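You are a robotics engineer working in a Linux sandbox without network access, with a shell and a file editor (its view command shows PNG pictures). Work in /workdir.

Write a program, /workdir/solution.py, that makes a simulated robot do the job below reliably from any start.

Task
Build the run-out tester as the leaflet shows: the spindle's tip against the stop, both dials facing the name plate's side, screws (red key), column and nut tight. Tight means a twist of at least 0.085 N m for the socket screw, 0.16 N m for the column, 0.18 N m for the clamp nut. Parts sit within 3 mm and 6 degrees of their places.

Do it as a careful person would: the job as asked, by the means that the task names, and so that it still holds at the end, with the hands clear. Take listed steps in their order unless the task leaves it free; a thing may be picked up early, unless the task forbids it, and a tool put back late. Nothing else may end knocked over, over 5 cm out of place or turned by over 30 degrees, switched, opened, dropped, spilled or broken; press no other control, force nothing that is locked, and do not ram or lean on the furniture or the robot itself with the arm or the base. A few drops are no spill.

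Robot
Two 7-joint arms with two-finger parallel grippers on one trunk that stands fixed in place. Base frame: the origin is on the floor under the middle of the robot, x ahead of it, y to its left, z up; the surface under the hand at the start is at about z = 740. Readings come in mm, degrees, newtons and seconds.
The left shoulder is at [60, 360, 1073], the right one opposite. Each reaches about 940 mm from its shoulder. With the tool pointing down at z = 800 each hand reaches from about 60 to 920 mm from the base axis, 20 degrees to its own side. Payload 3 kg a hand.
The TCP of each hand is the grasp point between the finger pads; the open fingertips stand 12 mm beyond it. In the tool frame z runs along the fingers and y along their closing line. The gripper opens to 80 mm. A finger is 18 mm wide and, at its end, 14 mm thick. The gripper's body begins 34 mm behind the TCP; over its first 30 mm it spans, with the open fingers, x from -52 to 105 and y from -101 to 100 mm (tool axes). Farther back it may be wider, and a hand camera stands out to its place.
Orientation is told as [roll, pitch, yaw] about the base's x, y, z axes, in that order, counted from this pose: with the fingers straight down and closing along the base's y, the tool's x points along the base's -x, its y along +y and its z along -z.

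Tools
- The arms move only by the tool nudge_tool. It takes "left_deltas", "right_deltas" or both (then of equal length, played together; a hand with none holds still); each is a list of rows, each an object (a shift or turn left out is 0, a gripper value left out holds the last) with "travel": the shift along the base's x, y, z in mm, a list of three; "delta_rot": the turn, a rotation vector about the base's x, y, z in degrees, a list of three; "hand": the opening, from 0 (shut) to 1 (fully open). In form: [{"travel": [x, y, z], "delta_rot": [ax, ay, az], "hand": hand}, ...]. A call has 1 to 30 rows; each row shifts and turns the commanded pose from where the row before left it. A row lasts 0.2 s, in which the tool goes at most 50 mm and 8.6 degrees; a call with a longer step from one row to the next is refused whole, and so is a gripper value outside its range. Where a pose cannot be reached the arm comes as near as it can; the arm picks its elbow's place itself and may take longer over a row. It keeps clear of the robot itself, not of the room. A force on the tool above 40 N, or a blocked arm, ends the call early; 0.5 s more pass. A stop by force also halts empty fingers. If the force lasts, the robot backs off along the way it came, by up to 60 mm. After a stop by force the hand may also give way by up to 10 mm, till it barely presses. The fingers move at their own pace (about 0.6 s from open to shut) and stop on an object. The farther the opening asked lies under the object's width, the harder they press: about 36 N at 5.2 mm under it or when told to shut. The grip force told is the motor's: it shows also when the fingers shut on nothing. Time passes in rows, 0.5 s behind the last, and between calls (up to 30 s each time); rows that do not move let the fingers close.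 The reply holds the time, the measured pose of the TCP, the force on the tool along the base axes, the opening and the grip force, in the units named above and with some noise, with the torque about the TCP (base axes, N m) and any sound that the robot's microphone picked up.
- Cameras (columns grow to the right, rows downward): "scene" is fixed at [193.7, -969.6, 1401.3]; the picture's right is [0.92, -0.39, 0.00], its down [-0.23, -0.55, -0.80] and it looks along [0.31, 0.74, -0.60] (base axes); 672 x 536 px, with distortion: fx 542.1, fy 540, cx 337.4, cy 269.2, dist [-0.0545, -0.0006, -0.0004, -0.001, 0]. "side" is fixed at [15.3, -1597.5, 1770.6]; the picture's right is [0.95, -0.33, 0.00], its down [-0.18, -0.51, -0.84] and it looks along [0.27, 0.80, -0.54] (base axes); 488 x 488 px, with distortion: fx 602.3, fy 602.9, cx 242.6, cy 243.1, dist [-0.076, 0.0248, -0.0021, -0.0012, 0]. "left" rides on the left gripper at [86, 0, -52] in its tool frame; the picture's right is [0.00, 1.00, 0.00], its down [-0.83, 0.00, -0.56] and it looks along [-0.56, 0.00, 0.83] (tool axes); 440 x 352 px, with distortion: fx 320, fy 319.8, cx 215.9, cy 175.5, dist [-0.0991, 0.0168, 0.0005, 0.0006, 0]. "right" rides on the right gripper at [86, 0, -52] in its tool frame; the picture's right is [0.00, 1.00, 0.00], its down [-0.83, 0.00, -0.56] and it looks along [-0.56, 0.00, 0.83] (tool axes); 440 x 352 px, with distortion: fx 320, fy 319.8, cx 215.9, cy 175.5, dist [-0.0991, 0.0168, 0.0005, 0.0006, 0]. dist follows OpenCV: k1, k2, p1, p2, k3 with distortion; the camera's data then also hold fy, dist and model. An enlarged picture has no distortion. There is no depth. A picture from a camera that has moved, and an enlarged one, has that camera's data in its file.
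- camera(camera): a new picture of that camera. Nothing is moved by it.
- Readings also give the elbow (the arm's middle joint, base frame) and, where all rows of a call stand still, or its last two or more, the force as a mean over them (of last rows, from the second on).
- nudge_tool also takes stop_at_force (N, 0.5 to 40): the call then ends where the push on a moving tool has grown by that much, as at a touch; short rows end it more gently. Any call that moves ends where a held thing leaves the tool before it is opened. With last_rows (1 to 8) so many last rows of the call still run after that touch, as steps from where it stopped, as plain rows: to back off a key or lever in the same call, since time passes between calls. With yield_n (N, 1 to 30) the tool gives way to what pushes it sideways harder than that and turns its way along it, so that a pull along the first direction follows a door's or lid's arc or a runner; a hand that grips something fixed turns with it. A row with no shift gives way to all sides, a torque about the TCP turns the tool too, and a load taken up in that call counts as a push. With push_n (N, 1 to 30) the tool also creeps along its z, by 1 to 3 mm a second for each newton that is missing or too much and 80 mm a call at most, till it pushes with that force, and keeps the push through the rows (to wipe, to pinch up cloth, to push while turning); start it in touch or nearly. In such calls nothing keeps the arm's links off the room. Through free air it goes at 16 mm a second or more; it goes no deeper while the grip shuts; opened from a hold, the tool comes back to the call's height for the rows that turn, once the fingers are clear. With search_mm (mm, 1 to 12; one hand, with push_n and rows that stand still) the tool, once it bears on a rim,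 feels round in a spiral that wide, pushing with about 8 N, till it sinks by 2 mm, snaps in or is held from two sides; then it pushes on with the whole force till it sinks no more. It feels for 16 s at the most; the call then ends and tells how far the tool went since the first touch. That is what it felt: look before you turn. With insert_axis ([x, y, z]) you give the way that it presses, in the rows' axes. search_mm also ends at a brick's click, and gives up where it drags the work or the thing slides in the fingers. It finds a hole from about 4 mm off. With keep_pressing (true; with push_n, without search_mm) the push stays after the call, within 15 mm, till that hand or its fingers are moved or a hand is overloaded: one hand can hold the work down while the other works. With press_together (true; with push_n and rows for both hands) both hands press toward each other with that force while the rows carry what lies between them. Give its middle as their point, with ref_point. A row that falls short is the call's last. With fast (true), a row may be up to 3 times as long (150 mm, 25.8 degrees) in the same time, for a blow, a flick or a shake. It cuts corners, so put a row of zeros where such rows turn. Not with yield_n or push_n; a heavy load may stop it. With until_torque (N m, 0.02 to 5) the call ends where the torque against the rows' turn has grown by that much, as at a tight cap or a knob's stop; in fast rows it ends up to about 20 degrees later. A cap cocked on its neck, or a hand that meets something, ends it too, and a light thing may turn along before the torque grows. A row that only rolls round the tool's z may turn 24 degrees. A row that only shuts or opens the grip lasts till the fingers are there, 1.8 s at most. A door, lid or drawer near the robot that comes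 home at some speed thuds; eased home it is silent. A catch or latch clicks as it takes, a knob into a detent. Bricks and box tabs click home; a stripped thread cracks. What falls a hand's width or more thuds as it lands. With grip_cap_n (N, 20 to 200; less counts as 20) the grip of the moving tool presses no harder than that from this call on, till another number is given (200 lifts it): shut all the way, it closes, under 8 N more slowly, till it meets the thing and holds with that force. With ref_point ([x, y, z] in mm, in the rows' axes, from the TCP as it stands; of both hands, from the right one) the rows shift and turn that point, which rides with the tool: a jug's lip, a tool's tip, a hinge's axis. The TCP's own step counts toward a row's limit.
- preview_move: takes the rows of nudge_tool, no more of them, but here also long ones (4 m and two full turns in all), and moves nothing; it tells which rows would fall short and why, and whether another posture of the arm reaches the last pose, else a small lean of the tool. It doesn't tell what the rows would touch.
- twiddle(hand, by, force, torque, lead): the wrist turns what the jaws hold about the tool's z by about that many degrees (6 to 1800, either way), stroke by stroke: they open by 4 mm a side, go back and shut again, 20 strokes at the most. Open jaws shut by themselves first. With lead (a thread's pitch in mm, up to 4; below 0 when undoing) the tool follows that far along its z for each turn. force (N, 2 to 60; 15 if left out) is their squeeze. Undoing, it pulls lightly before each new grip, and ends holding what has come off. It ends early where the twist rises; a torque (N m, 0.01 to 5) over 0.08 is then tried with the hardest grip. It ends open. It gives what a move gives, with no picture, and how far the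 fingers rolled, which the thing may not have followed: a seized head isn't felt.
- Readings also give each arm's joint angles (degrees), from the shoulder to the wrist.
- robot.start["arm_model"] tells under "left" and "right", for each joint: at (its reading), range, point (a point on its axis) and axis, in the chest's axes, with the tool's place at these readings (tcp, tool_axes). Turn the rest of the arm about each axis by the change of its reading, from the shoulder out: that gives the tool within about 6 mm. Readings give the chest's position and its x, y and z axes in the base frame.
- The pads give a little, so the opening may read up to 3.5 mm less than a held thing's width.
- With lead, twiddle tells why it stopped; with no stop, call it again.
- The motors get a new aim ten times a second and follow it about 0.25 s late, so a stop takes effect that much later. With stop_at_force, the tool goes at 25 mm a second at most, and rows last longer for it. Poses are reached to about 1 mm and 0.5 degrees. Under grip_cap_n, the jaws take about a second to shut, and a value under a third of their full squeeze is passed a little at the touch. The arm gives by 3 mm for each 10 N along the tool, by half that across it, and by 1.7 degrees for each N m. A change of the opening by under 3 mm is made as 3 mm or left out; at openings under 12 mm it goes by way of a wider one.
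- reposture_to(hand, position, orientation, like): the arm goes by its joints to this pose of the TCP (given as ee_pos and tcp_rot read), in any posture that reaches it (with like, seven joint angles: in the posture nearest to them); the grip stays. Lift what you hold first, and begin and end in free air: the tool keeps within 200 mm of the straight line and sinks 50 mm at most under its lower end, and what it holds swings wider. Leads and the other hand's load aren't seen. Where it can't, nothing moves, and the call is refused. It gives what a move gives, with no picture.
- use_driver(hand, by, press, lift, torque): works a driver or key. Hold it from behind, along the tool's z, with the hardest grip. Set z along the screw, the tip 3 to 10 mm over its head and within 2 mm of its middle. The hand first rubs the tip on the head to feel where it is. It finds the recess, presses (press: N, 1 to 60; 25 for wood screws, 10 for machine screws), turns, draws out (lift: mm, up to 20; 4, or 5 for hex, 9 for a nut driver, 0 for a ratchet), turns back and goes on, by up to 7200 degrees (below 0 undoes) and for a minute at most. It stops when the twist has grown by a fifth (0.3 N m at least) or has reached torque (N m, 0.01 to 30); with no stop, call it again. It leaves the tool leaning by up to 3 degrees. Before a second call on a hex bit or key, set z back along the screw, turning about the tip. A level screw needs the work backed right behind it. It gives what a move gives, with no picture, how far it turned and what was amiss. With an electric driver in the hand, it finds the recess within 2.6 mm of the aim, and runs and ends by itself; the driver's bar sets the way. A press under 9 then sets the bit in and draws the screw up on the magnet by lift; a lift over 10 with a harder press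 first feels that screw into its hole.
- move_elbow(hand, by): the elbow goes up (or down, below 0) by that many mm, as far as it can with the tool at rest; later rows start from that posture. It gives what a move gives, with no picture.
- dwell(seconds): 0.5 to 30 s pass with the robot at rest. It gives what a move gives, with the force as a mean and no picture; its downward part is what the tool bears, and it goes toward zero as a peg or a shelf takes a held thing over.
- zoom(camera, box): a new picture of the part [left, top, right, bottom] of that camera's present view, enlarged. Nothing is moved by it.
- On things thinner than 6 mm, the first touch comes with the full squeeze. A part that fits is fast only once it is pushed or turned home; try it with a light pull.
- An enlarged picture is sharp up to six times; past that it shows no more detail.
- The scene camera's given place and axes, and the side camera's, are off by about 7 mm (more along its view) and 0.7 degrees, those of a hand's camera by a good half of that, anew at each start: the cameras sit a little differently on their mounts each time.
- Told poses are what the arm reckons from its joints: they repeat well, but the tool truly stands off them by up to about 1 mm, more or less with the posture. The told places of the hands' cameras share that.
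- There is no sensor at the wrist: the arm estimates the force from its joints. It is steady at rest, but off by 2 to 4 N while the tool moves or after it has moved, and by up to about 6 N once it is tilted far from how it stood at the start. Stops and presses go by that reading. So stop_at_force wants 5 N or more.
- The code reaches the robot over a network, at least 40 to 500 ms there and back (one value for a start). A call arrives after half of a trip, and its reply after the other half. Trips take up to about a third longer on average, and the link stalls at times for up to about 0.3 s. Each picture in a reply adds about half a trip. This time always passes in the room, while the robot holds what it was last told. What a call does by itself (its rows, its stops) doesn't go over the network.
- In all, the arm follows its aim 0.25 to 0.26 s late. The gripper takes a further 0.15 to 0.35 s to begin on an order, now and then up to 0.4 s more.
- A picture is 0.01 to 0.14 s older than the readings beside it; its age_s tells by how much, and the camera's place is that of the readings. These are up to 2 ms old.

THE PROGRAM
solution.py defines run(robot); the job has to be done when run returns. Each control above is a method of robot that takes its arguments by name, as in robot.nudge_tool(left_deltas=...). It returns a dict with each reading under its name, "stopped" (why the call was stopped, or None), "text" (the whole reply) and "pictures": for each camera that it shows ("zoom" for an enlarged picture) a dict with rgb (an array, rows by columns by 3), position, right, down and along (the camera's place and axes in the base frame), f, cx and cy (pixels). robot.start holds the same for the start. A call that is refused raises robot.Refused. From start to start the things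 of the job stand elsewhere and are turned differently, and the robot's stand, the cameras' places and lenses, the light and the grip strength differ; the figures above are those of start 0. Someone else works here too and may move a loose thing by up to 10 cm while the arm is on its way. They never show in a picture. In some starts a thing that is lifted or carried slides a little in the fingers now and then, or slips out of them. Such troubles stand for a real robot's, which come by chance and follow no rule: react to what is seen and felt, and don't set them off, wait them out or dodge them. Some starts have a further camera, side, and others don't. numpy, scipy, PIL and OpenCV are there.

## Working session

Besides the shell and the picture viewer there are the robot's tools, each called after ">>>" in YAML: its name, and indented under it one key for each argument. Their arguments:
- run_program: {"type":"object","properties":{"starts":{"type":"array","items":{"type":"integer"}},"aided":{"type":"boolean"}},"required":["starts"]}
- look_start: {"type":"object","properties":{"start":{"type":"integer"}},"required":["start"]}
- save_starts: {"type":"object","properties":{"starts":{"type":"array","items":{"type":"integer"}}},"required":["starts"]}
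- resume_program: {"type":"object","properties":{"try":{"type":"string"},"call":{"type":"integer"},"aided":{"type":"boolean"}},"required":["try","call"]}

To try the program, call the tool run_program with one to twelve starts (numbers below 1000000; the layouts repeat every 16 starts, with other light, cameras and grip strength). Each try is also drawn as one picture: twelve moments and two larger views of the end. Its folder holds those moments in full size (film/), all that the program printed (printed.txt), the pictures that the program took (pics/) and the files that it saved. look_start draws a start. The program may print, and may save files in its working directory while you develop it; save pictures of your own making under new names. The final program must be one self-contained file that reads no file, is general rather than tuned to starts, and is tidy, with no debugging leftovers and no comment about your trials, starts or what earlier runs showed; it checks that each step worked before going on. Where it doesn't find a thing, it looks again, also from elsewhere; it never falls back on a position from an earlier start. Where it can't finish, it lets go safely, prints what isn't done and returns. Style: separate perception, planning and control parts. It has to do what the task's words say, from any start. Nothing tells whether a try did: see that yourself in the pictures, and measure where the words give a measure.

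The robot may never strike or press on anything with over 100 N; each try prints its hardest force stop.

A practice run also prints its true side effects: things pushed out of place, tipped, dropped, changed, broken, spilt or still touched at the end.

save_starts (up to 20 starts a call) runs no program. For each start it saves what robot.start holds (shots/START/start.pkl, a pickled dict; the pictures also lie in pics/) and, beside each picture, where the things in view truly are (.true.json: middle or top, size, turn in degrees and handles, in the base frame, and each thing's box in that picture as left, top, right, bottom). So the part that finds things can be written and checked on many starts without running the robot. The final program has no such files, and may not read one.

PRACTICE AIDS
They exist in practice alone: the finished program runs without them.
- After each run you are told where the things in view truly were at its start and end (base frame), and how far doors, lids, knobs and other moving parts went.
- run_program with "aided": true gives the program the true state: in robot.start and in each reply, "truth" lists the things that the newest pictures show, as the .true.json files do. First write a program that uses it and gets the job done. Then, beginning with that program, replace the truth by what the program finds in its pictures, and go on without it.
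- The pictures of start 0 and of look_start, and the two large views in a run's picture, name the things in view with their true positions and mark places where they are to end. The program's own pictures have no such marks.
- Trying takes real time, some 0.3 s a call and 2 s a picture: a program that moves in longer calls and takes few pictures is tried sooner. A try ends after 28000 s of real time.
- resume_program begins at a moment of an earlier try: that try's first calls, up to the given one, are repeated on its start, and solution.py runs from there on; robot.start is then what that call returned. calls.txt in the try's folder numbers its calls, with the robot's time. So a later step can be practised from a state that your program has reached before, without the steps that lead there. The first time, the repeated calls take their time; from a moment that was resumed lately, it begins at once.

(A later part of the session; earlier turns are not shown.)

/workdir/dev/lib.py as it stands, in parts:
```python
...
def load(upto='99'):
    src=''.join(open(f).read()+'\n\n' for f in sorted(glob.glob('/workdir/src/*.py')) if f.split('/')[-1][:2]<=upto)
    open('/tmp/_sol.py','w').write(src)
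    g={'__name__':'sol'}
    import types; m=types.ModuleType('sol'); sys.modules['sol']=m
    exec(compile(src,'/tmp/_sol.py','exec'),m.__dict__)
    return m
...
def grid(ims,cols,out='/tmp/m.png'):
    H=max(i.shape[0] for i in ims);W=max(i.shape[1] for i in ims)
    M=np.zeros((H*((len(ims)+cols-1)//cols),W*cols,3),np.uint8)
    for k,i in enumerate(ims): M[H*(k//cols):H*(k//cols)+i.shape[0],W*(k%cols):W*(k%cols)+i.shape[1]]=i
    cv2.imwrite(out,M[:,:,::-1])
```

>>> run_program:
  starts: [16,17,18,19,20,21,22,23]
  aided: true

```text
start 16: the program ran to its end; ended at 36 s after 25 calls; force stops 0; side effects: none; picture: runs/007_start16/film.png
truly, at the start (base frame, mm): tester base middle [395.0, -119.0, 751.0], turned 90.0 degrees; vee block middle [475.0, 267.0, 767.0], turned -101.0 degrees; vee block middle [272.0, 173.0, 767.0], turned 28.0 degrees; end stop middle [441.0, 128.0, 782.0], turned -95.0 degrees; guide rod middle [436.0, 68.0, 800.0], turned -95.0 degrees; test spindle middle [528.0, 146.0, 770.0], turned 172.0 degrees; height sleeve middle [442.0, -300.0, 775.0], turned 127.0 degrees; gauge arm middle [325.0, -364.0, 766.0], turned -179.0 degrees; thrust washer middle [258.0, -363.0, 752.0], turned 160.0 degrees; dial indicator middle [480.0, -353.0, 759.0], turned 11.0 degrees; dial indicator middle [413.0, -548.0, 759.0], turned -137.0 degrees; socket screw middle [375.0, 236.0, 754.0], turned 131.0 degrees; socket screw middle [382.0, 200.0, 754.0], turned 50.0 degrees; column middle [363.0, -467.0, 762.0], turned 143.0 degrees; clamp nut middle [296.0, -497.0, 760.0], turned 92.0 degrees; gauge board middle [418.0, -417.0, 768.0], turned -89.0 degrees
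truly, at the end (base frame, mm): tester base middle [395.0, -119.0, 751.0], turned 90.0 degrees; vee block middle [475.0, 267.0, 767.0], turned -101.0 degrees; vee block middle [272.0, 173.0, 767.0], turned 28.0 degrees; end stop middle [441.0, 128.0, 782.0], turned -95.0 degrees; guide rod middle [436.0, 68.0, 800.0], turned -95.0 degrees; test spindle middle [528.0, 146.0, 770.0], turned 172.0 degrees; height sleeve middle [442.0, -300.0, 775.0], turned 127.0 degrees; gauge arm middle [325.0, -364.0, 766.0], turned -179.0 degrees; thrust washer middle [258.0, -363.0, 752.0], turned 160.0 degrees; dial indicator middle [480.0, -353.0, 759.0], turned 11.0 degrees; dial indicator middle [413.0, -548.0, 759.0], turned -137.0 degrees; socket screw middle [382.0, 200.0, 754.0], turned 50.0 degrees; column middle [363.0, -467.0, 762.0], turned 143.0 degrees; clamp nut middle [296.0, -497.0, 760.0], turned 92.0 degrees; red tee key middle [322.0, 78.0, 806.0], turned -95.0 degrees; gauge board middle [418.0, -417.0, 768.0], turned -89.0 degrees

start 17: the program ran to its end; ended at 34 s after 25 calls; force stops 0; side effects: none; picture: runs/007_start17/film.png
truly, at the start (base frame, mm): tester base middle [414.0, 79.0, 751.0], turned -13.0 degrees; vee block middle [263.0, 369.0, 767.0], turned -160.0 degrees; vee block middle [249.0, 464.0, 767.0], turned 17.0 degrees; end stop middle [443.0, 352.0, 782.0], turned -83.0 degrees; guide rod middle [450.0, 293.0, 800.0], turned -83.0 degrees; test spindle middle [524.0, 388.0, 770.0], turned 53.0 degrees; height sleeve middle [457.0, -179.0, 775.0], turned -130.0 degrees; gauge arm middle [330.0, -166.0, 766.0], turned 172.0 degrees; thrust washer middle [370.0, -162.0, 754.0], turned 21.0 degrees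; dial indicator middle [558.0, -311.0, 759.0], turned 19.0 degrees; dial indicator middle [382.0, -360.0, 759.0], turned 75.0 degrees; socket screw middle [331.0, 425.0, 754.0], turned -159.0 degrees; socket screw middle [384.0, 391.0, 754.0], turned 97.0 degrees; column middle [457.0, -291.0, 761.0], turned 16.0 degrees; clamp nut middle [301.0, -278.0, 760.0], turned 13.0 degrees; red tee key middle [336.0, 278.0, 806.0], turned -83.0 degrees
truly, at the end (base frame, mm): tester base middle [414.0, 79.0, 751.0], turned -13.0 degrees; vee block middle [263.0, 369.0, 767.0], turned -160.0 degrees; vee block middle [249.0, 464.0, 767.0], turned 17.0 degrees; end stop middle [443.0, 352.0, 782.0], turned -83.0 degrees; guide rod middle [450.0, 293.0, 800.0], turned -83.0 degrees; test spindle middle [524.0, 388.0, 770.0], turned 53.0 degrees; height sleeve middle [457.0, -179.0, 775.0], turned -130.0 degrees; gauge arm middle [330.0, -166.0, 766.0], turned 172.0 degrees; thrust washer middle [370.0, -162.0, 754.0], turned 21.0 degrees; dial indicator middle [558.0, -311.0, 759.0], turned 19.0 degrees; dial indicator middle [382.0, -360.0, 759.0], turned 75.0 degrees; socket screw middle [331.0, 425.0, 754.0], turned -159.0 degrees; socket screw middle [384.0, 391.0, 754.0], turned 97.0 degrees; column middle [457.0, -291.0, 761.0], turned 16.0 degrees; clamp nut middle [301.0, -278.0, 760.0], turned 13.0 degrees; red tee key middle [336.0, 278.0, 806.0], turned -83.0 degrees

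start 18: the program ran to its end; ended at 32 s after 25 calls; force stops 0; side effects: none; picture: runs/007_start18/film.png
truly, at the start (base frame, mm): tester base middle [450.0, 22.0, 751.0], turned 127.0 degrees; vee block middle [593.0, 346.0, 747.0], turned 23.0 degrees; vee block middle [380.0, 380.0, 767.0], turned -25.0 degrees; end stop middle [430.0, 291.0, 782.0], turned -91.0 degrees; guide rod middle [429.0, 231.0, 800.0], turned -91.0 degrees; test spindle middle [515.0, 315.0, 770.0], turned 38.0 degrees; height sleeve middle [566.0, -176.0, 775.0], turned -130.0 degrees; gauge arm middle [322.0, -213.0, 766.0], turned 180.0 degrees; thrust washer middle [257.0, -133.0, 751.0], turned 114.0 degrees; dial indicator middle [595.0, -347.0, 758.0], turned 178.0 degrees; dial indicator middle [436.0, -400.0, 761.0], turned 46.0 degrees; socket screw middle [443.0, 431.0, 754.0], turned 105.0 degrees; socket screw middle [474.0, 384.0, 754.0], turned 72.0 degrees; column middle [487.0, -414.0, 756.0], turned -145.0 degrees; clamp nut middle [289.0, -316.0, 760.0], turned -51.0 degrees; gauge board middle [414.0, -267.0, 768.0], turned -90.0 degrees
truly, at the end (base frame, mm): tester base middle [450.0, 22.0, 751.0], turned 127.0 degrees; vee block middle [593.0, 346.0, 747.0], turned 23.0 degrees; vee block middle [380.0, 380.0, 767.0], turned -25.0 degrees; end stop middle [430.0, 291.0, 782.0], turned -91.0 degrees; guide rod middle [429.0, 231.0, 800.0], turned -91.0 degrees; test spindle middle [515.0, 315.0, 770.0], turned 38.0 degrees; height sleeve middle [566.0, -176.0, 775.0], turned -130.0 degrees; gauge arm middle [322.0, -213.0, 766.0], turned 180.0 degrees; thrust washer middle [257.0, -133.0, 751.0], turned 114.0 degrees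; dial indicator middle [595.0, -347.0, 758.0], turned 178.0 degrees; dial indicator middle [436.0, -400.0, 761.0], turned 46.0 degrees; socket screw middle [443.0, 431.0, 754.0], turned 105.0 degrees; socket screw middle [474.0, 384.0, 754.0], turned 72.0 degrees; column middle [487.0, -414.0, 756.0], turned -145.0 degrees; clamp nut middle [289.0, -316.0, 760.0], turned -51.0 degrees; gauge board middle [414.0, -267.0, 768.0], turned -90.0 degrees

start 19: the program ran to its end; ended at 36 s after 25 calls; force stops 0; side effects: none; picture: runs/007_start19/film.png
truly, at the start (base frame, mm): tester base middle [383.0, -37.0, 751.0], turned 88.0 degrees; vee block middle [468.0, 422.0, 763.0], turned -154.0 degrees; vee block middle [285.0, 228.0, 767.0], turned -16.0 degrees; end stop middle [442.0, 242.0, 782.0], turned -93.0 degrees; guide rod middle [439.0, 182.0, 800.0], turned -93.0 degrees; test spindle middle [528.0, 263.0, 770.0], turned 40.0 degrees; height sleeve middle [530.0, -156.0, 754.0], turned -176.0 degrees; gauge arm middle [343.0, -288.0, 766.0], turned -175.0 degrees; thrust washer middle [388.0, -371.0, 754.0], turned -95.0 degrees; dial indicator middle [495.0, -267.0, 759.0], turned 51.0 degrees; dial indicator middle [544.0, -444.0, 759.0], turned 41.0 degrees; socket screw middle [421.0, 352.0, 754.0], turned 169.0 degrees; socket screw middle [489.0, 291.0, 754.0], turned 3.0 degrees; column middle [401.0, -426.0, 761.0], turned -12.0 degrees; clamp nut middle [329.0, -468.0, 760.0], turned 158.0 degrees; run-out tester leaflet middle [731.0, -370.0, 873.0], turned -88.0 degrees
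truly, at the end (base frame, mm): tester base middle [383.0, -37.0, 751.0], turned 88.0 degrees; vee block middle [468.0, 422.0, 763.0], turned -154.0 degrees; vee block middle [285.0, 228.0, 767.0], turned -16.0 degrees; end stop middle [442.0, 242.0, 782.0], turned -93.0 degrees; guide rod middle [439.0, 182.0, 800.0], turned -93.0 degrees; test spindle middle [528.0, 263.0, 770.0], turned 40.0 degrees; height sleeve middle [530.0, -156.0, 754.0], turned -176.0 degrees; gauge arm middle [343.0, -288.0, 766.0], turned -175.0 degrees; thrust washer middle [388.0, -371.0, 754.0], turned -95.0 degrees; dial indicator middle [495.0, -267.0, 759.0], turned 51.0 degrees; dial indicator middle [544.0, -444.0, 759.0], turned 41.0 degrees; socket screw middle [421.0, 352.0, 754.0], turned 169.0 degrees; socket screw middle [489.0, 291.0, 754.0], turned 3.0 degrees; column middle [401.0, -426.0, 761.0], turned -12.0 degrees; clamp nut middle [329.0, -468.0, 760.0], turned 158.0 degrees; red tee key middle [324.0, 187.0, 806.0], turned -93.0 degrees

start 20: the program ran to its end; ended at 34 s after 25 calls; force stops 0; side effects: none; picture: runs/007_start20/film.png
truly, at the start (base frame, mm): tester base middle [451.0, 73.0, 751.0], turned 9.0 degrees; vee block middle [308.0, 297.0, 757.0], turned 4.0 degrees; vee block middle [359.0, 392.0, 767.0], turned 3.0 degrees; end stop middle [505.0, 336.0, 782.0], turned -87.0 degrees; guide rod middle [509.0, 277.0, 800.0], turned -87.0 degrees; test spindle middle [589.0, 367.0, 770.0], turned 49.0 degrees; height sleeve middle [528.0, -274.0, 775.0], turned -147.0 degrees; gauge arm middle [399.0, -188.0, 766.0], turned 177.0 degrees; thrust washer middle [494.0, -82.0, 744.0], turned -156.0 degrees;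 dial indicator middle [285.0, -132.0, 749.0], turned 144.0 degrees; dial indicator middle [667.0, -95.0, 749.0], turned 46.0 degrees; socket screw middle [431.0, 450.0, 754.0], turned 108.0 degrees; socket screw middle [481.0, 410.0, 754.0], turned -137.0 degrees; column middle [407.0, -390.0, 756.0], turned -66.0 degrees; clamp nut middle [341.0, -365.0, 760.0], turned 141.0 degrees; red tee key middle [394.0, 270.0, 806.0], turned -87.0 degrees
truly, at the end (base frame, mm): tester base middle [451.0, 73.0, 751.0], turned 9.0 degrees; vee block middle [308.0, 297.0, 757.0], turned 4.0 degrees; vee block middle [359.0, 392.0, 767.0], turned 3.0 degrees; end stop middle [505.0, 336.0, 782.0], turned -87.0 degrees; guide rod middle [509.0, 277.0, 800.0], turned -87.0 degrees; test spindle middle [589.0, 367.0, 770.0], turned 49.0 degrees; height sleeve middle [528.0, -274.0, 775.0], turned -147.0 degrees; gauge arm middle [399.0, -188.0, 766.0], turned 177.0 degrees; thrust washer middle [494.0, -82.0, 744.0], turned -156.0 degrees; dial indicator middle [285.0, -132.0, 749.0], turned 144.0 degrees; dial indicator middle [667.0, -95.0, 749.0], turned 46.0 degrees; socket screw middle [431.0, 450.0, 754.0], turned 108.0 degrees; socket screw middle [481.0, 410.0, 754.0], turned -137.0 degrees; column middle [407.0, -390.0, 756.0], turned -66.0 degrees; clamp nut middle [341.0, -365.0, 760.0], turned 141.0 degrees; red tee key middle [394.0, 270.0, 806.0], turned -87.0 degrees

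start 21: the program ran to its end; ended at 46 s after 25 calls; force stops 0; side effects: none; picture: runs/007_start21/film.png
truly, at the start (base frame, mm): tester base middle [425.0, 64.0, 751.0], turned -59.0 degrees; vee block middle [339.0, 422.0, 767.0], turned 3.0 degrees; vee block middle [356.0, 503.0, 767.0], turned -55.0 degrees; end stop middle [471.0, 347.0, 782.0], turned -93.0 degrees; guide rod middle [468.0, 287.0, 800.0], turned -93.0 degrees; test spindle middle [557.0, 367.0, 770.0], turned 39.0 degrees; height sleeve middle [436.0, -410.0, 754.0], turned 4.0 degrees; gauge arm middle [366.0, -178.0, 766.0], turned -180.0 degrees; thrust washer middle [490.0, -106.0, 754.0], turned -95.0 degrees; dial indicator middle [427.0, -274.0, 759.0], turned -21.0 degrees; dial indicator middle [538.0, -350.0, 759.0], turned -155.0 degrees; socket screw middle [524.0, 462.0, 754.0], turned 86.0 degrees; socket screw middle [525.0, 430.0, 754.0], turned 1.0 degrees; column middle [478.0, -311.0, 807.0], turned -90.0 degrees; clamp nut middle [305.0, -379.0, 754.0], turned 123.0 degrees; red tee key middle [353.0, 292.0, 806.0], turned -93.0 degrees
truly, at the end (base frame, mm): tester base middle [425.0, 64.0, 751.0], turned -59.0 degrees; vee block middle [339.0, 422.0, 767.0], turned 3.0 degrees; vee block middle [356.0, 503.0, 767.0], turned -55.0 degrees; end stop middle [471.0, 347.0, 782.0], turned -93.0 degrees; guide rod middle [468.0, 287.0, 800.0], turned -93.0 degrees; test spindle middle [557.0, 367.0, 770.0], turned 39.0 degrees; height sleeve middle [436.0, -410.0, 754.0], turned 4.0 degrees; gauge arm middle [366.0, -178.0, 766.0], turned -180.0 degrees; thrust washer middle [490.0, -106.0, 754.0], turned -95.0 degrees; dial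 indicator middle [427.0, -274.0, 759.0], turned -21.0 degrees; dial indicator middle [538.0, -350.0, 759.0], turned -155.0 degrees; socket screw middle [524.0, 462.0, 754.0], turned 86.0 degrees; socket screw middle [525.0, 430.0, 754.0], turned 1.0 degrees; column middle [478.0, -311.0, 807.0], turned -90.0 degrees; clamp nut middle [305.0, -379.0, 754.0], turned 123.0 degrees; red tee key middle [353.0, 292.0, 806.0], turned -93.0 degrees

start 22: the program ran to its end; ended at 42 s after 25 calls; force stops 0; side effects: none; picture: runs/007_start22/film.png
truly, at the start (base frame, mm): tester base middle [561.0, -5.0, 751.0], turned -175.0 degrees; vee block middle [389.0, 191.0, 767.0], turned 57.0 degrees; vee block middle [539.0, 463.0, 767.0], turned 18.0 degrees; end stop middle [542.0, 299.0, 782.0], turned -83.0 degrees; guide rod middle [549.0, 239.0, 800.0], turned -83.0 degrees; test spindle middle [623.0, 334.0, 770.0], turned -174.0 degrees; height sleeve middle [483.0, -406.0, 775.0], turned -61.0 degrees; gauge arm middle [423.0, -260.0, 766.0], turned 180.0 degrees; thrust washer middle [370.0, -134.0, 744.0], turned 105.0 degrees; dial indicator middle [686.0, -302.0, 756.0], turned 105.0 degrees; dial indicator middle [359.0, -254.0, 760.0], turned 114.0 degrees; socket screw middle [574.0, 392.0, 754.0], turned 134.0 degrees; socket screw middle [470.0, 326.0, 754.0], turned -163.0 degrees; column middle [563.0, -435.0, 761.0], turned -122.0 degrees; clamp nut middle [386.0, -385.0, 760.0], turned -22.0 degrees; red tee key middle [435.0, 225.0, 806.0], turned -83.0 degrees
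truly, at the end (base frame, mm): tester base middle [561.0, -5.0, 751.0], turned -175.0 degrees; vee block middle [389.0, 191.0, 767.0], turned 57.0 degrees; vee block middle [539.0, 463.0, 767.0], turned 18.0 degrees; end stop middle [542.0, 299.0, 782.0], turned -83.0 degrees; guide rod middle [549.0, 239.0, 800.0], turned -83.0 degrees; test spindle middle [623.0, 334.0, 770.0], turned -174.0 degrees; height sleeve middle [483.0, -406.0, 775.0], turned -61.0 degrees; gauge arm middle [423.0, -260.0, 766.0], turned 180.0 degrees; thrust washer middle [370.0, -134.0, 744.0], turned 105.0 degrees; dial indicator middle [686.0, -302.0, 756.0], turned 105.0 degrees; dial indicator middle [359.0, -254.0, 760.0], turned 114.0 degrees; socket screw middle [574.0, 392.0, 754.0], turned 134.0 degrees; socket screw middle [470.0, 326.0, 754.0], turned -163.0 degrees; column middle [563.0, -435.0, 761.0], turned -122.0 degrees; clamp nut middle [386.0, -385.0, 760.0], turned -22.0 degrees; gauge board middle [515.0, -313.0, 768.0], turned -89.0 degrees

start 23: the program ran to its end; ended at 36 s after 25 calls; force stops 0; side effects: none; picture: runs/007_start23/film.png
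truly, at the start (base frame, mm): tester base middle [579.0, 47.0, 751.0], turned -95.0 degrees; vee block middle [465.0, 305.0, 767.0], turned 2.0 degrees; vee block middle [530.0, 408.0, 767.0], turned -58.0 degrees; end stop middle [639.0, 333.0, 782.0], turned -93.0 degrees; guide rod middle [636.0, 273.0, 800.0], turned -93.0 degrees; test spindle middle [725.0, 354.0, 770.0], turned 43.0 degrees; height sleeve middle [456.0, -370.0, 775.0], turned -82.0 degrees; gauge arm middle [524.0, -193.0, 766.0], turned 178.0 degrees; thrust washer middle [657.0, -258.0, 754.0], turned 22.0 degrees; dial indicator middle [500.0, -321.0, 759.0], turned 31.0 degrees; dial indicator middle [532.0, -370.0, 759.0], turned -39.0 degrees; socket screw middle [653.0, 485.0, 754.0], turned 127.0 degrees; socket screw middle [588.0, 428.0, 754.0], turned -165.0 degrees; column middle [688.0, -348.0, 761.0], turned 155.0 degrees; clamp nut middle [591.0, -334.0, 760.0], turned 111.0 degrees; red tee key middle [521.0, 279.0, 806.0], turned -93.0 degrees
truly, at the end (base frame, mm): tester base middle [579.0, 47.0, 751.0], turned -95.0 degrees; vee block middle [465.0, 305.0, 767.0], turned 2.0 degrees; vee block middle [530.0, 408.0, 767.0], turned -58.0 degrees; end stop middle [639.0, 333.0, 782.0], turned -93.0 degrees; guide rod middle [636.0, 273.0, 800.0], turned -93.0 degrees; test spindle middle [725.0, 354.0, 770.0], turned 43.0 degrees; height sleeve middle [456.0, -370.0, 775.0], turned -82.0 degrees; gauge arm middle [524.0, -193.0, 766.0], turned 178.0 degrees; thrust washer middle [657.0, -258.0, 754.0], turned 22.0 degrees; dial indicator middle [500.0, -321.0, 759.0], turned 31.0 degrees; dial indicator middle [532.0, -370.0, 759.0], turned -39.0 degrees; socket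 screw middle [653.0, 485.0, 754.0], turned 127.0 degrees; socket screw middle [588.0, 428.0, 754.0], turned -165.0 degrees; column middle [688.0, -348.0, 761.0], turned 155.0 degrees; clamp nut middle [591.0, -334.0, 760.0], turned 111.0 degrees; red tee key middle [521.0, 279.0, 806.0], turned -93.0 degrees
Br1 right short (4.435324584505726, 3.856790950450462) [ 24.2  68.7  20.   30.9   1.  110.2  40. ] ['right hand out of reach, approached as far as the arm can: row 11 (row 11: the arm is stretched; short by 4.0 mm and 4.0 degrees)', "right joints allow a turn about the tool's z of: [80.0, -250.0]"]
Br2 right short (4.296348755515071, 3.62482799147932) [  5.5  23.7  31.  113.8 -15.5  45.5 -26.5] ["right joints allow a turn about the tool's z of: [160.0, -210.0]"]
 right short (4.5530209751329, 3.898450017051438) [-21.8 -27.8  12.6 149.8   7.6  56.  -11.2] ["right joints allow a turn about the tool's z of: [170.0, -250.0]"]
```

>>> run_program:
  starts: [24,25,26,27,28,29,30,31]
  aided: true

```text
start 24: the program ran to its end; ended at 34 s after 25 calls; force stops 0; side effects: none; picture: runs/008_start24/film.png
truly, at the start (base frame, mm): tester base middle [527.0, -5.0, 751.0], turned 99.0 degrees; vee block middle [608.0, 386.0, 767.0], turned -1.0 degrees; vee block middle [352.0, 289.0, 765.0], turned 55.0 degrees; end stop middle [541.0, 284.0, 782.0], turned -97.0 degrees; guide rod middle [534.0, 225.0, 800.0], turned -97.0 degrees; test spindle middle [628.0, 299.0, 770.0], turned 35.0 degrees; height sleeve middle [684.0, -331.0, 765.0], turned 112.0 degrees; gauge arm middle [424.0, -226.0, 766.0], turned -179.0 degrees; thrust washer middle [347.0, -364.0, 749.0], turned -56.0 degrees; dial indicator middle [714.0, -276.0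, 749.0], turned 35.0 degrees; dial indicator middle [375.0, -236.0, 764.0], turned 82.0 degrees; socket screw middle [506.0, 364.0, 754.0], turned -129.0 degrees; socket screw middle [514.0, 332.0, 754.0], turned -33.0 degrees; column middle [501.0, -350.0, 761.0], turned 143.0 degrees; clamp nut middle [425.0, -360.0, 760.0], turned -90.0 degrees; red tee key middle [420.0, 238.0, 806.0], turned -97.0 degrees
truly, at the end (base frame, mm): tester base middle [527.0, -5.0, 751.0], turned 99.0 degrees; vee block middle [608.0, 386.0, 767.0], turned -1.0 degrees; vee block middle [352.0, 289.0, 765.0], turned 55.0 degrees; end stop middle [541.0, 284.0, 782.0], turned -97.0 degrees; guide rod middle [534.0, 225.0, 800.0], turned -97.0 degrees; test spindle middle [628.0, 299.0, 770.0], turned 35.0 degrees; height sleeve middle [684.0, -331.0, 765.0], turned 112.0 degrees; gauge arm middle [424.0, -226.0, 766.0], turned -179.0 degrees; thrust washer middle [347.0, -364.0, 749.0], turned -56.0 degrees; dial indicator middle [714.0, -276.0, 749.0], turned 35.0 degrees; dial indicator middle [375.0, -236.0, 764.0], turned 82.0 degrees; socket screw middle [506.0, 364.0, 754.0], turned -129.0 degrees; socket screw middle [514.0, 332.0, 754.0], turned -33.0 degrees; column middle [501.0, -350.0, 761.0], turned 143.0 degrees; clamp nut middle [425.0, -360.0, 760.0], turned -90.0 degrees; gauge board middle [515.0, -280.0, 768.0], turned -90.0 degrees

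start 25: the program ran to its end; ended at 39 s after 25 calls; force stops 0; side effects: none; picture: runs/008_start25/film.png
truly, at the start (base frame, mm): tester base middle [510.0, 56.0, 751.0], turned -12.0 degrees; vee block middle [491.0, 501.0, 767.0], turned -177.0 degrees; vee block middle [421.0, 398.0, 767.0], turned 89.0 degrees; end stop middle [566.0, 343.0, 782.0], turned -89.0 degrees; guide rod middle [567.0, 283.0, 800.0], turned -89.0 degrees; test spindle middle [650.0, 370.0, 770.0], turned 44.0 degrees; height sleeve middle [380.0, -379.0, 775.0], turned 48.0 degrees; gauge arm middle [402.0, -196.0, 766.0], turned 179.0 degrees; thrust washer middle [414.0, -281.0, 754.0], turned 109.0 degrees; dial indicator middle [649.0, -205.0, 759.0], turned 16.0 degrees; dial indicator middle [525.0, -130.0, 759.0], turned -80.0 degrees; socket screw middle [502.0, 413.0, 754.0], turned -88.0 degrees; socket screw middle [500.0, 376.0, 754.0], turned 178.0 degrees; column middle [471.0, -305.0, 761.0], turned 103.0 degrees; clamp nut middle [356.0, -319.0, 760.0], turned 91.0 degrees; red tee key middle [452.0, 280.0, 806.0], turned -89.0 degrees
truly, at the end (base frame, mm): tester base middle [510.0, 56.0, 751.0], turned -12.0 degrees; vee block middle [491.0, 501.0, 767.0], turned -177.0 degrees; vee block middle [421.0, 398.0, 767.0], turned 89.0 degrees; end stop middle [566.0, 343.0, 782.0], turned -89.0 degrees; guide rod middle [567.0, 283.0, 800.0], turned -89.0 degrees; test spindle middle [650.0, 370.0, 770.0], turned 44.0 degrees; height sleeve middle [380.0, -379.0, 775.0], turned 48.0 degrees; gauge arm middle [402.0, -196.0, 766.0], turned 179.0 degrees; thrust washer middle [414.0, -281.0, 754.0], turned 109.0 degrees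; dial indicator middle [649.0, -205.0, 759.0], turned 16.0 degrees; dial indicator middle [525.0, -130.0, 759.0], turned -80.0 degrees; socket screw middle [502.0, 413.0, 754.0], turned -88.0 degrees; socket screw middle [500.0, 376.0, 754.0], turned 178.0 degrees; column middle [471.0, -305.0, 761.0], turned 103.0 degrees; clamp nut middle [356.0, -319.0, 760.0], turned 91.0 degrees; red tee key middle [452.0, 280.0, 806.0], turned -89.0 degrees

start 26: the program ran to its end; ended at 36 s after 25 calls; force stops 0; side effects: none; picture: runs/008_start26/film.png
truly, at the start (base frame, mm): tester base middle [437.0, -49.0, 751.0], turned -146.0 degrees; vee block middle [367.0, 374.0, 767.0], turned -74.0 degrees; vee block middle [578.0, 308.0, 763.0], turned 78.0 degrees; end stop middle [432.0, 248.0, 782.0], turned -87.0 degrees; guide rod middle [435.0, 188.0, 800.0], turned -87.0 degrees; test spindle middle [516.0, 278.0, 770.0], turned 109.0 degrees; height sleeve middle [274.0, -370.0, 775.0], turned -44.0 degrees; gauge arm middle [317.0, -289.0, 766.0], turned 176.0 degrees; thrust washer middle [421.0, -479.0, 754.0], turned 44.0 degrees; dial indicator middle [273.0, -154.0, 749.0], turned 149.0 degrees; dial indicator middle [457.0, -392.0, 764.0], turned 18.0 degrees; socket screw middle [446.0, 387.0, 754.0], turned 31.0 degrees; socket screw middle [350.0, 289.0, 754.0], turned -115.0 degrees; column middle [476.0, -426.0, 761.0], turned 17.0 degrees; clamp nut middle [360.0, -397.0, 760.0], turned -57.0 degrees; run-out tester leaflet middle [737.0, -355.0, 873.0], turned -91.0 degrees
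truly, at the end (base frame, mm): tester base middle [437.0, -49.0, 751.0], turned -146.0 degrees; vee block middle [367.0, 374.0, 767.0], turned -74.0 degrees; vee block middle [578.0, 308.0, 763.0], turned 78.0 degrees; end stop middle [432.0, 248.0, 782.0], turned -87.0 degrees; guide rod middle [435.0, 188.0, 800.0], turned -87.0 degrees; test spindle middle [516.0, 278.0, 770.0], turned 109.0 degrees; height sleeve middle [274.0, -370.0, 775.0], turned -44.0 degrees; gauge arm middle [317.0, -289.0, 766.0], turned 176.0 degrees; thrust washer middle [421.0, -479.0, 754.0], turned 44.0 degrees; dial indicator middle [273.0, -154.0, 749.0], turned 149.0 degrees; dial indicator middle [457.0, -392.0, 764.0], turned 18.0 degrees; socket screw middle [446.0, 387.0, 754.0], turned 31.0 degrees; socket screw middle [350.0, 289.0, 754.0], turned -115.0 degrees; column middle [476.0, -426.0, 761.0], turned 17.0 degrees; clamp nut middle [360.0, -397.0, 760.0], turned -57.0 degrees; gauge board middle [405.0, -349.0, 768.0], turned -94.0 degrees

start 27: the program ran to its end; ended at 35 s after 25 calls; force stops 0; side effects: none; picture: runs/008_start27/film.png
truly, at the start (base frame, mm): tester base middle [444.0, 46.0, 751.0], turned -163.0 degrees; vee block middle [261.0, 524.0, 747.0], turned -32.0 degrees; vee block middle [396.0, 515.0, 762.0], turned 175.0 degrees; end stop middle [434.0, 333.0, 782.0], turned -89.0 degrees; guide rod middle [435.0, 273.0, 800.0], turned -89.0 degrees; test spindle middle [519.0, 359.0, 770.0], turned 43.0 degrees; height sleeve middle [486.0, -388.0, 754.0], turned -1.0 degrees; gauge arm middle [314.0, -164.0, 766.0], turned 179.0 degrees; thrust washer middle [508.0, -97.0, 754.0], turned 103.0 degrees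; dial indicator middle [478.0, -297.0, 759.0], turned 177.0 degrees; dial indicator middle [257.0, -389.0, 749.0], turned -113.0 degrees; socket screw middle [455.0, 422.0, 754.0], turned 131.0 degrees; socket screw middle [370.0, 384.0, 754.0], turned 114.0 degrees; column middle [391.0, -332.0, 761.0], turned 20.0 degrees; clamp nut middle [368.0, -270.0, 760.0], turned 158.0 degrees; run-out tester leaflet middle [768.0, -233.0, 873.0], turned -74.0 degrees
truly, at the end (base frame, mm): tester base middle [444.0, 46.0, 751.0], turned -163.0 degrees; vee block middle [261.0, 524.0, 747.0], turned -32.0 degrees; vee block middle [396.0, 515.0, 762.0], turned 175.0 degrees; end stop middle [434.0, 333.0, 782.0], turned -89.0 degrees; guide rod middle [435.0, 273.0, 800.0], turned -89.0 degrees; test spindle middle [519.0, 359.0, 770.0], turned 43.0 degrees; height sleeve middle [486.0, -388.0, 754.0], turned -1.0 degrees; gauge arm middle [314.0, -164.0, 766.0], turned 179.0 degrees; thrust washer middle [508.0, -97.0, 754.0], turned 103.0 degrees; dial indicator middle [478.0, -297.0, 759.0], turned 177.0 degrees; dial indicator middle [257.0, -389.0, 749.0], turned -113.0 degrees; socket screw middle [455.0, 422.0, 754.0], turned 131.0 degrees; socket screw middle [370.0, 384.0, 754.0], turned 114.0 degrees; column middle [391.0, -332.0, 761.0], turned 20.0 degrees; clamp nut middle [368.0, -270.0, 760.0], turned 158.0 degrees; gauge board middle [405.0, -220.0, 768.0], turned -91.0 degrees

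start 28: the program ran to its end; ended at 34 s after 25 calls; force stops 0; side effects: none; picture: runs/008_start28/film.png
truly, at the start (base frame, mm): tester base middle [449.0, 22.0, 751.0], turned -12.0 degrees; vee block middle [621.0, 354.0, 763.0], turned 53.0 degrees; vee block middle [542.0, 437.0, 767.0], turned -69.0 degrees; end stop middle [478.0, 277.0, 782.0], turned -87.0 degrees; guide rod middle [481.0, 217.0, 800.0], turned -87.0 degrees; test spindle middle [561.0, 307.0, 770.0], turned 37.0 degrees; height sleeve middle [485.0, -115.0, 754.0], turned 3.0 degrees; gauge arm middle [354.0, -225.0, 766.0], turned 179.0 degrees; thrust washer middle [513.0, -243.0, 754.0], turned 43.0 degrees; dial indicator middle [595.0, -327.0, 759.0], turned -16.0 degrees; dial indicator middle [593.0, -152.0, 763.0], turned -107.0 degrees; socket screw middle [527.0, 397.0, 754.0], turned -20.0 degrees; socket screw middle [502.0, 350.0, 754.0], turned 159.0 degrees; column middle [404.0, -479.0, 751.0], turned -58.0 degrees; clamp nut middle [389.0, -351.0, 760.0], turned 13.0 degrees; red tee key middle [366.0, 211.0, 806.0], turned -87.0 degrees
truly, at the end (base frame, mm): tester base middle [449.0, 22.0, 751.0], turned -12.0 degrees; vee block middle [621.0, 354.0, 763.0], turned 53.0 degrees; vee block middle [542.0, 437.0, 767.0], turned -69.0 degrees; end stop middle [478.0, 277.0, 782.0], turned -87.0 degrees; guide rod middle [481.0, 217.0, 800.0], turned -87.0 degrees; test spindle middle [561.0, 307.0, 770.0], turned 37.0 degrees; height sleeve middle [485.0, -115.0, 754.0], turned 3.0 degrees; gauge arm middle [354.0, -225.0, 766.0], turned 179.0 degrees; thrust washer middle [513.0, -243.0, 754.0], turned 43.0 degrees; dial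 indicator middle [595.0, -327.0, 759.0], turned -16.0 degrees; dial indicator middle [593.0, -152.0, 763.0], turned -107.0 degrees; socket screw middle [527.0, 397.0, 754.0], turned -20.0 degrees; socket screw middle [502.0, 350.0, 754.0], turned 159.0 degrees; column middle [404.0, -479.0, 751.0], turned -58.0 degrees; clamp nut middle [389.0, -351.0, 760.0], turned 13.0 degrees; red tee key middle [366.0, 211.0, 806.0], turned -87.0 degrees

start 29: the program ran to its end; ended at 46 s after 25 calls; force stops 0; side effects: none; picture: runs/008_start29/film.png
truly, at the start (base frame, mm): tester base middle [457.0, 20.0, 751.0], turned -14.0 degrees; vee block middle [479.0, 357.0, 767.0], turned 167.0 degrees; vee block middle [387.0, 460.0, 767.0], turned -147.0 degrees; end stop middle [435.0, 297.0, 782.0], turned -95.0 degrees; guide rod middle [429.0, 238.0, 800.0], turned -95.0 degrees; test spindle middle [522.0, 314.0, 770.0], turned 33.0 degrees; height sleeve middle [471.0, -198.0, 775.0], turned -26.0 degrees; gauge arm middle [340.0, -206.0, 766.0], turned 176.0 degrees; thrust washer middle [445.0, -422.0, 744.0], turned 79.0 degrees; dial indicator middle [621.0, -309.0, 749.0], turned 171.0 degrees; dial indicator middle [475.0, -352.0, 759.0], turned 17.0 degrees; socket screw middle [517.0, 457.0, 744.0], turned -83.0 degrees; column middle [530.0, -481.0, 751.0], turned 93.0 degrees; clamp nut middle [330.0, -376.0, 760.0], turned -23.0 degrees; run-out tester leaflet middle [757.0, -337.0, 873.0], turned -84.0 degrees; red tee key middle [315.0, 249.0, 806.0], turned -95.0 degrees
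truly, at the end (base frame, mm): tester base middle [457.0, 20.0, 751.0], turned -14.0 degrees; vee block middle [479.0, 357.0, 767.0], turned 167.0 degrees; vee block middle [387.0, 460.0, 767.0], turned -147.0 degrees; end stop middle [435.0, 297.0, 782.0], turned -95.0 degrees; guide rod middle [429.0, 238.0, 800.0], turned -95.0 degrees; test spindle middle [522.0, 314.0, 770.0], turned 33.0 degrees; height sleeve middle [471.0, -198.0, 775.0], turned -26.0 degrees; gauge arm middle [340.0, -206.0, 766.0], turned 176.0 degrees; thrust washer middle [445.0, -422.0, 744.0], turned 79.0 degrees; dial indicator middle [621.0, -309.0, 749.0], turned 171.0 degrees; dial indicator middle [475.0, -352.0, 759.0], turned 17.0 degrees; socket screw middle [517.0, 457.0, 744.0], turned -83.0 degrees; column middle [530.0, -481.0, 751.0], turned 93.0 degrees; clamp nut middle [330.0, -376.0, 760.0], turned -23.0 degrees; gauge board middle [428.0, -266.0, 768.0], turned -94.0 degrees; navy work t-shirt middle [692.0, 103.0, 784.0], its own corners (two of the hem, then the upper outer ends) [[598.0, 94.0, 743.0], [702.0, 121.0, 742.0], [611.0, -26.0, 752.0], [623.0, 162.0, 741.0]], the middle of its top edge [802.0, 70.0, 745.0], 12% lying open

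start 30: the program ran to its end; ended at 39 s after 25 calls; force stops 0; side effects: none; picture: runs/008_start30/film.png
truly, at the start (base frame, mm): tester base middle [528.0, 27.0, 751.0], turned -69.0 degrees; vee block middle [372.0, 422.0, 767.0], turned -110.0 degrees; vee block middle [505.0, 475.0, 762.0], turned -180.0 degrees; end stop middle [549.0, 294.0, 782.0], turned -88.0 degrees; guide rod middle [551.0, 235.0, 800.0], turned -88.0 degrees; test spindle middle [633.0, 323.0, 770.0], turned 17.0 degrees; height sleeve middle [683.0, -272.0, 775.0], turned -84.0 degrees; gauge arm middle [439.0, -233.0, 766.0], turned 176.0 degrees; thrust washer middle [546.0, -170.0, 754.0], turned -80.0 degrees; dial indicator middle [438.0, -401.0, 759.0], turned 109.0 degrees; dial indicator middle [512.0, -432.0, 756.0], turned -168.0 degrees; socket screw middle [474.0, 441.0, 754.0], turned 37.0 degrees; socket screw middle [527.0, 361.0, 754.0], turned -137.0 degrees; column middle [583.0, -424.0, 761.0], turned 68.0 degrees; clamp nut middle [377.0, -372.0, 760.0], turned 146.0 degrees; red tee key middle [436.0, 230.0, 806.0], turned -88.0 degrees
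truly, at the end (base frame, mm): tester base middle [528.0, 27.0, 751.0], turned -69.0 degrees; vee block middle [372.0, 422.0, 767.0], turned -110.0 degrees; vee block middle [505.0, 475.0, 762.0], turned -180.0 degrees; end stop middle [549.0, 294.0, 782.0], turned -88.0 degrees; guide rod middle [551.0, 235.0, 800.0], turned -88.0 degrees; test spindle middle [633.0, 323.0, 770.0], turned 17.0 degrees; height sleeve middle [683.0, -272.0, 775.0], turned -84.0 degrees; gauge arm middle [439.0, -233.0, 766.0], turned 176.0 degrees; thrust washer middle [546.0, -170.0, 754.0], turned -80.0 degrees; dial indicator middle [438.0, -401.0, 759.0], turned 109.0 degrees; dial indicator middle [512.0, -432.0, 756.0], turned -168.0 degrees; socket screw middle [474.0, 441.0, 754.0], turned 37.0 degrees; socket screw middle [527.0, 361.0, 754.0], turned -137.0 degrees; column middle [583.0, -424.0, 761.0], turned 68.0 degrees; clamp nut middle [377.0, -372.0, 760.0], turned 146.0 degrees; red tee key middle [436.0, 230.0, 806.0], turned -88.0 degrees

start 31: the program ran to its end; ended at 42 s after 25 calls; force stops 0; side effects: none; picture: runs/008_start31/film.png
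truly, at the start (base frame, mm): tester base middle [485.0, -37.0, 751.0], turned 141.0 degrees; vee block middle [402.0, 296.0, 767.0], turned -157.0 degrees; vee block middle [303.0, 360.0, 767.0], turned -139.0 degrees; end stop middle [492.0, 222.0, 782.0], turned -88.0 degrees; guide rod middle [495.0, 162.0, 800.0], turned -88.0 degrees; test spindle middle [576.0, 250.0, 770.0], turned 45.0 degrees; height sleeve middle [599.0, -327.0, 775.0], turned 146.0 degrees; gauge arm middle [371.0, -271.0, 766.0], turned 176.0 degrees; thrust washer middle [605.0, -404.0, 754.0], turned -65.0 degrees; dial indicator middle [279.0, -157.0, 749.0], turned 110.0 degrees; dial indicator middle [563.0, -460.0, 759.0], turned -116.0 degrees; socket screw middle [522.0, 400.0, 744.0], turned 22.0 degrees; socket screw middle [530.0, 336.0, 754.0], turned 86.0 degrees; column middle [445.0, -451.0, 759.0], turned -173.0 degrees; clamp nut middle [343.0, -469.0, 755.0], turned -44.0 degrees; red tee key middle [380.0, 157.0, 806.0], turned -88.0 degrees
truly, at the end (base frame, mm): tester base middle [485.0, -37.0, 751.0], turned 141.0 degrees; vee block middle [402.0, 296.0, 767.0], turned -157.0 degrees; vee block middle [303.0, 360.0, 767.0], turned -139.0 degrees; end stop middle [492.0, 222.0, 782.0], turned -88.0 degrees; guide rod middle [495.0, 162.0, 800.0], turned -88.0 degrees; test spindle middle [576.0, 250.0, 770.0], turned 45.0 degrees; height sleeve middle [599.0, -327.0, 775.0], turned 146.0 degrees; gauge arm middle [371.0, -271.0, 766.0], turned 176.0 degrees; thrust washer middle [605.0, -404.0, 754.0], turned -65.0 degrees; dial indicator middle [279.0, -157.0, 749.0], turned 110.0 degrees; dial indicator middle [563.0, -460.0, 759.0], turned -116.0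 degrees; socket screw middle [522.0, 400.0, 744.0], turned 22.0 degrees; socket screw middle [530.0, 336.0, 754.0], turned 86.0 degrees; column middle [445.0, -451.0, 759.0], turned -173.0 degrees; clamp nut middle [343.0, -469.0, 755.0], turned -44.0 degrees; red tee key middle [380.0, 157.0, 806.0], turned -88.0 degrees
```

```bash
cd /workdir
python3 - <<'E'
import sys; sys.path.insert(0,'dev'); from lib import *
d=pickle.load(open('runs/008_start24/log.pkl','rb'))
grid([l['pic']['rgb'] for l in d['log'][:12]],4)
E
```

```text
(no output)
```

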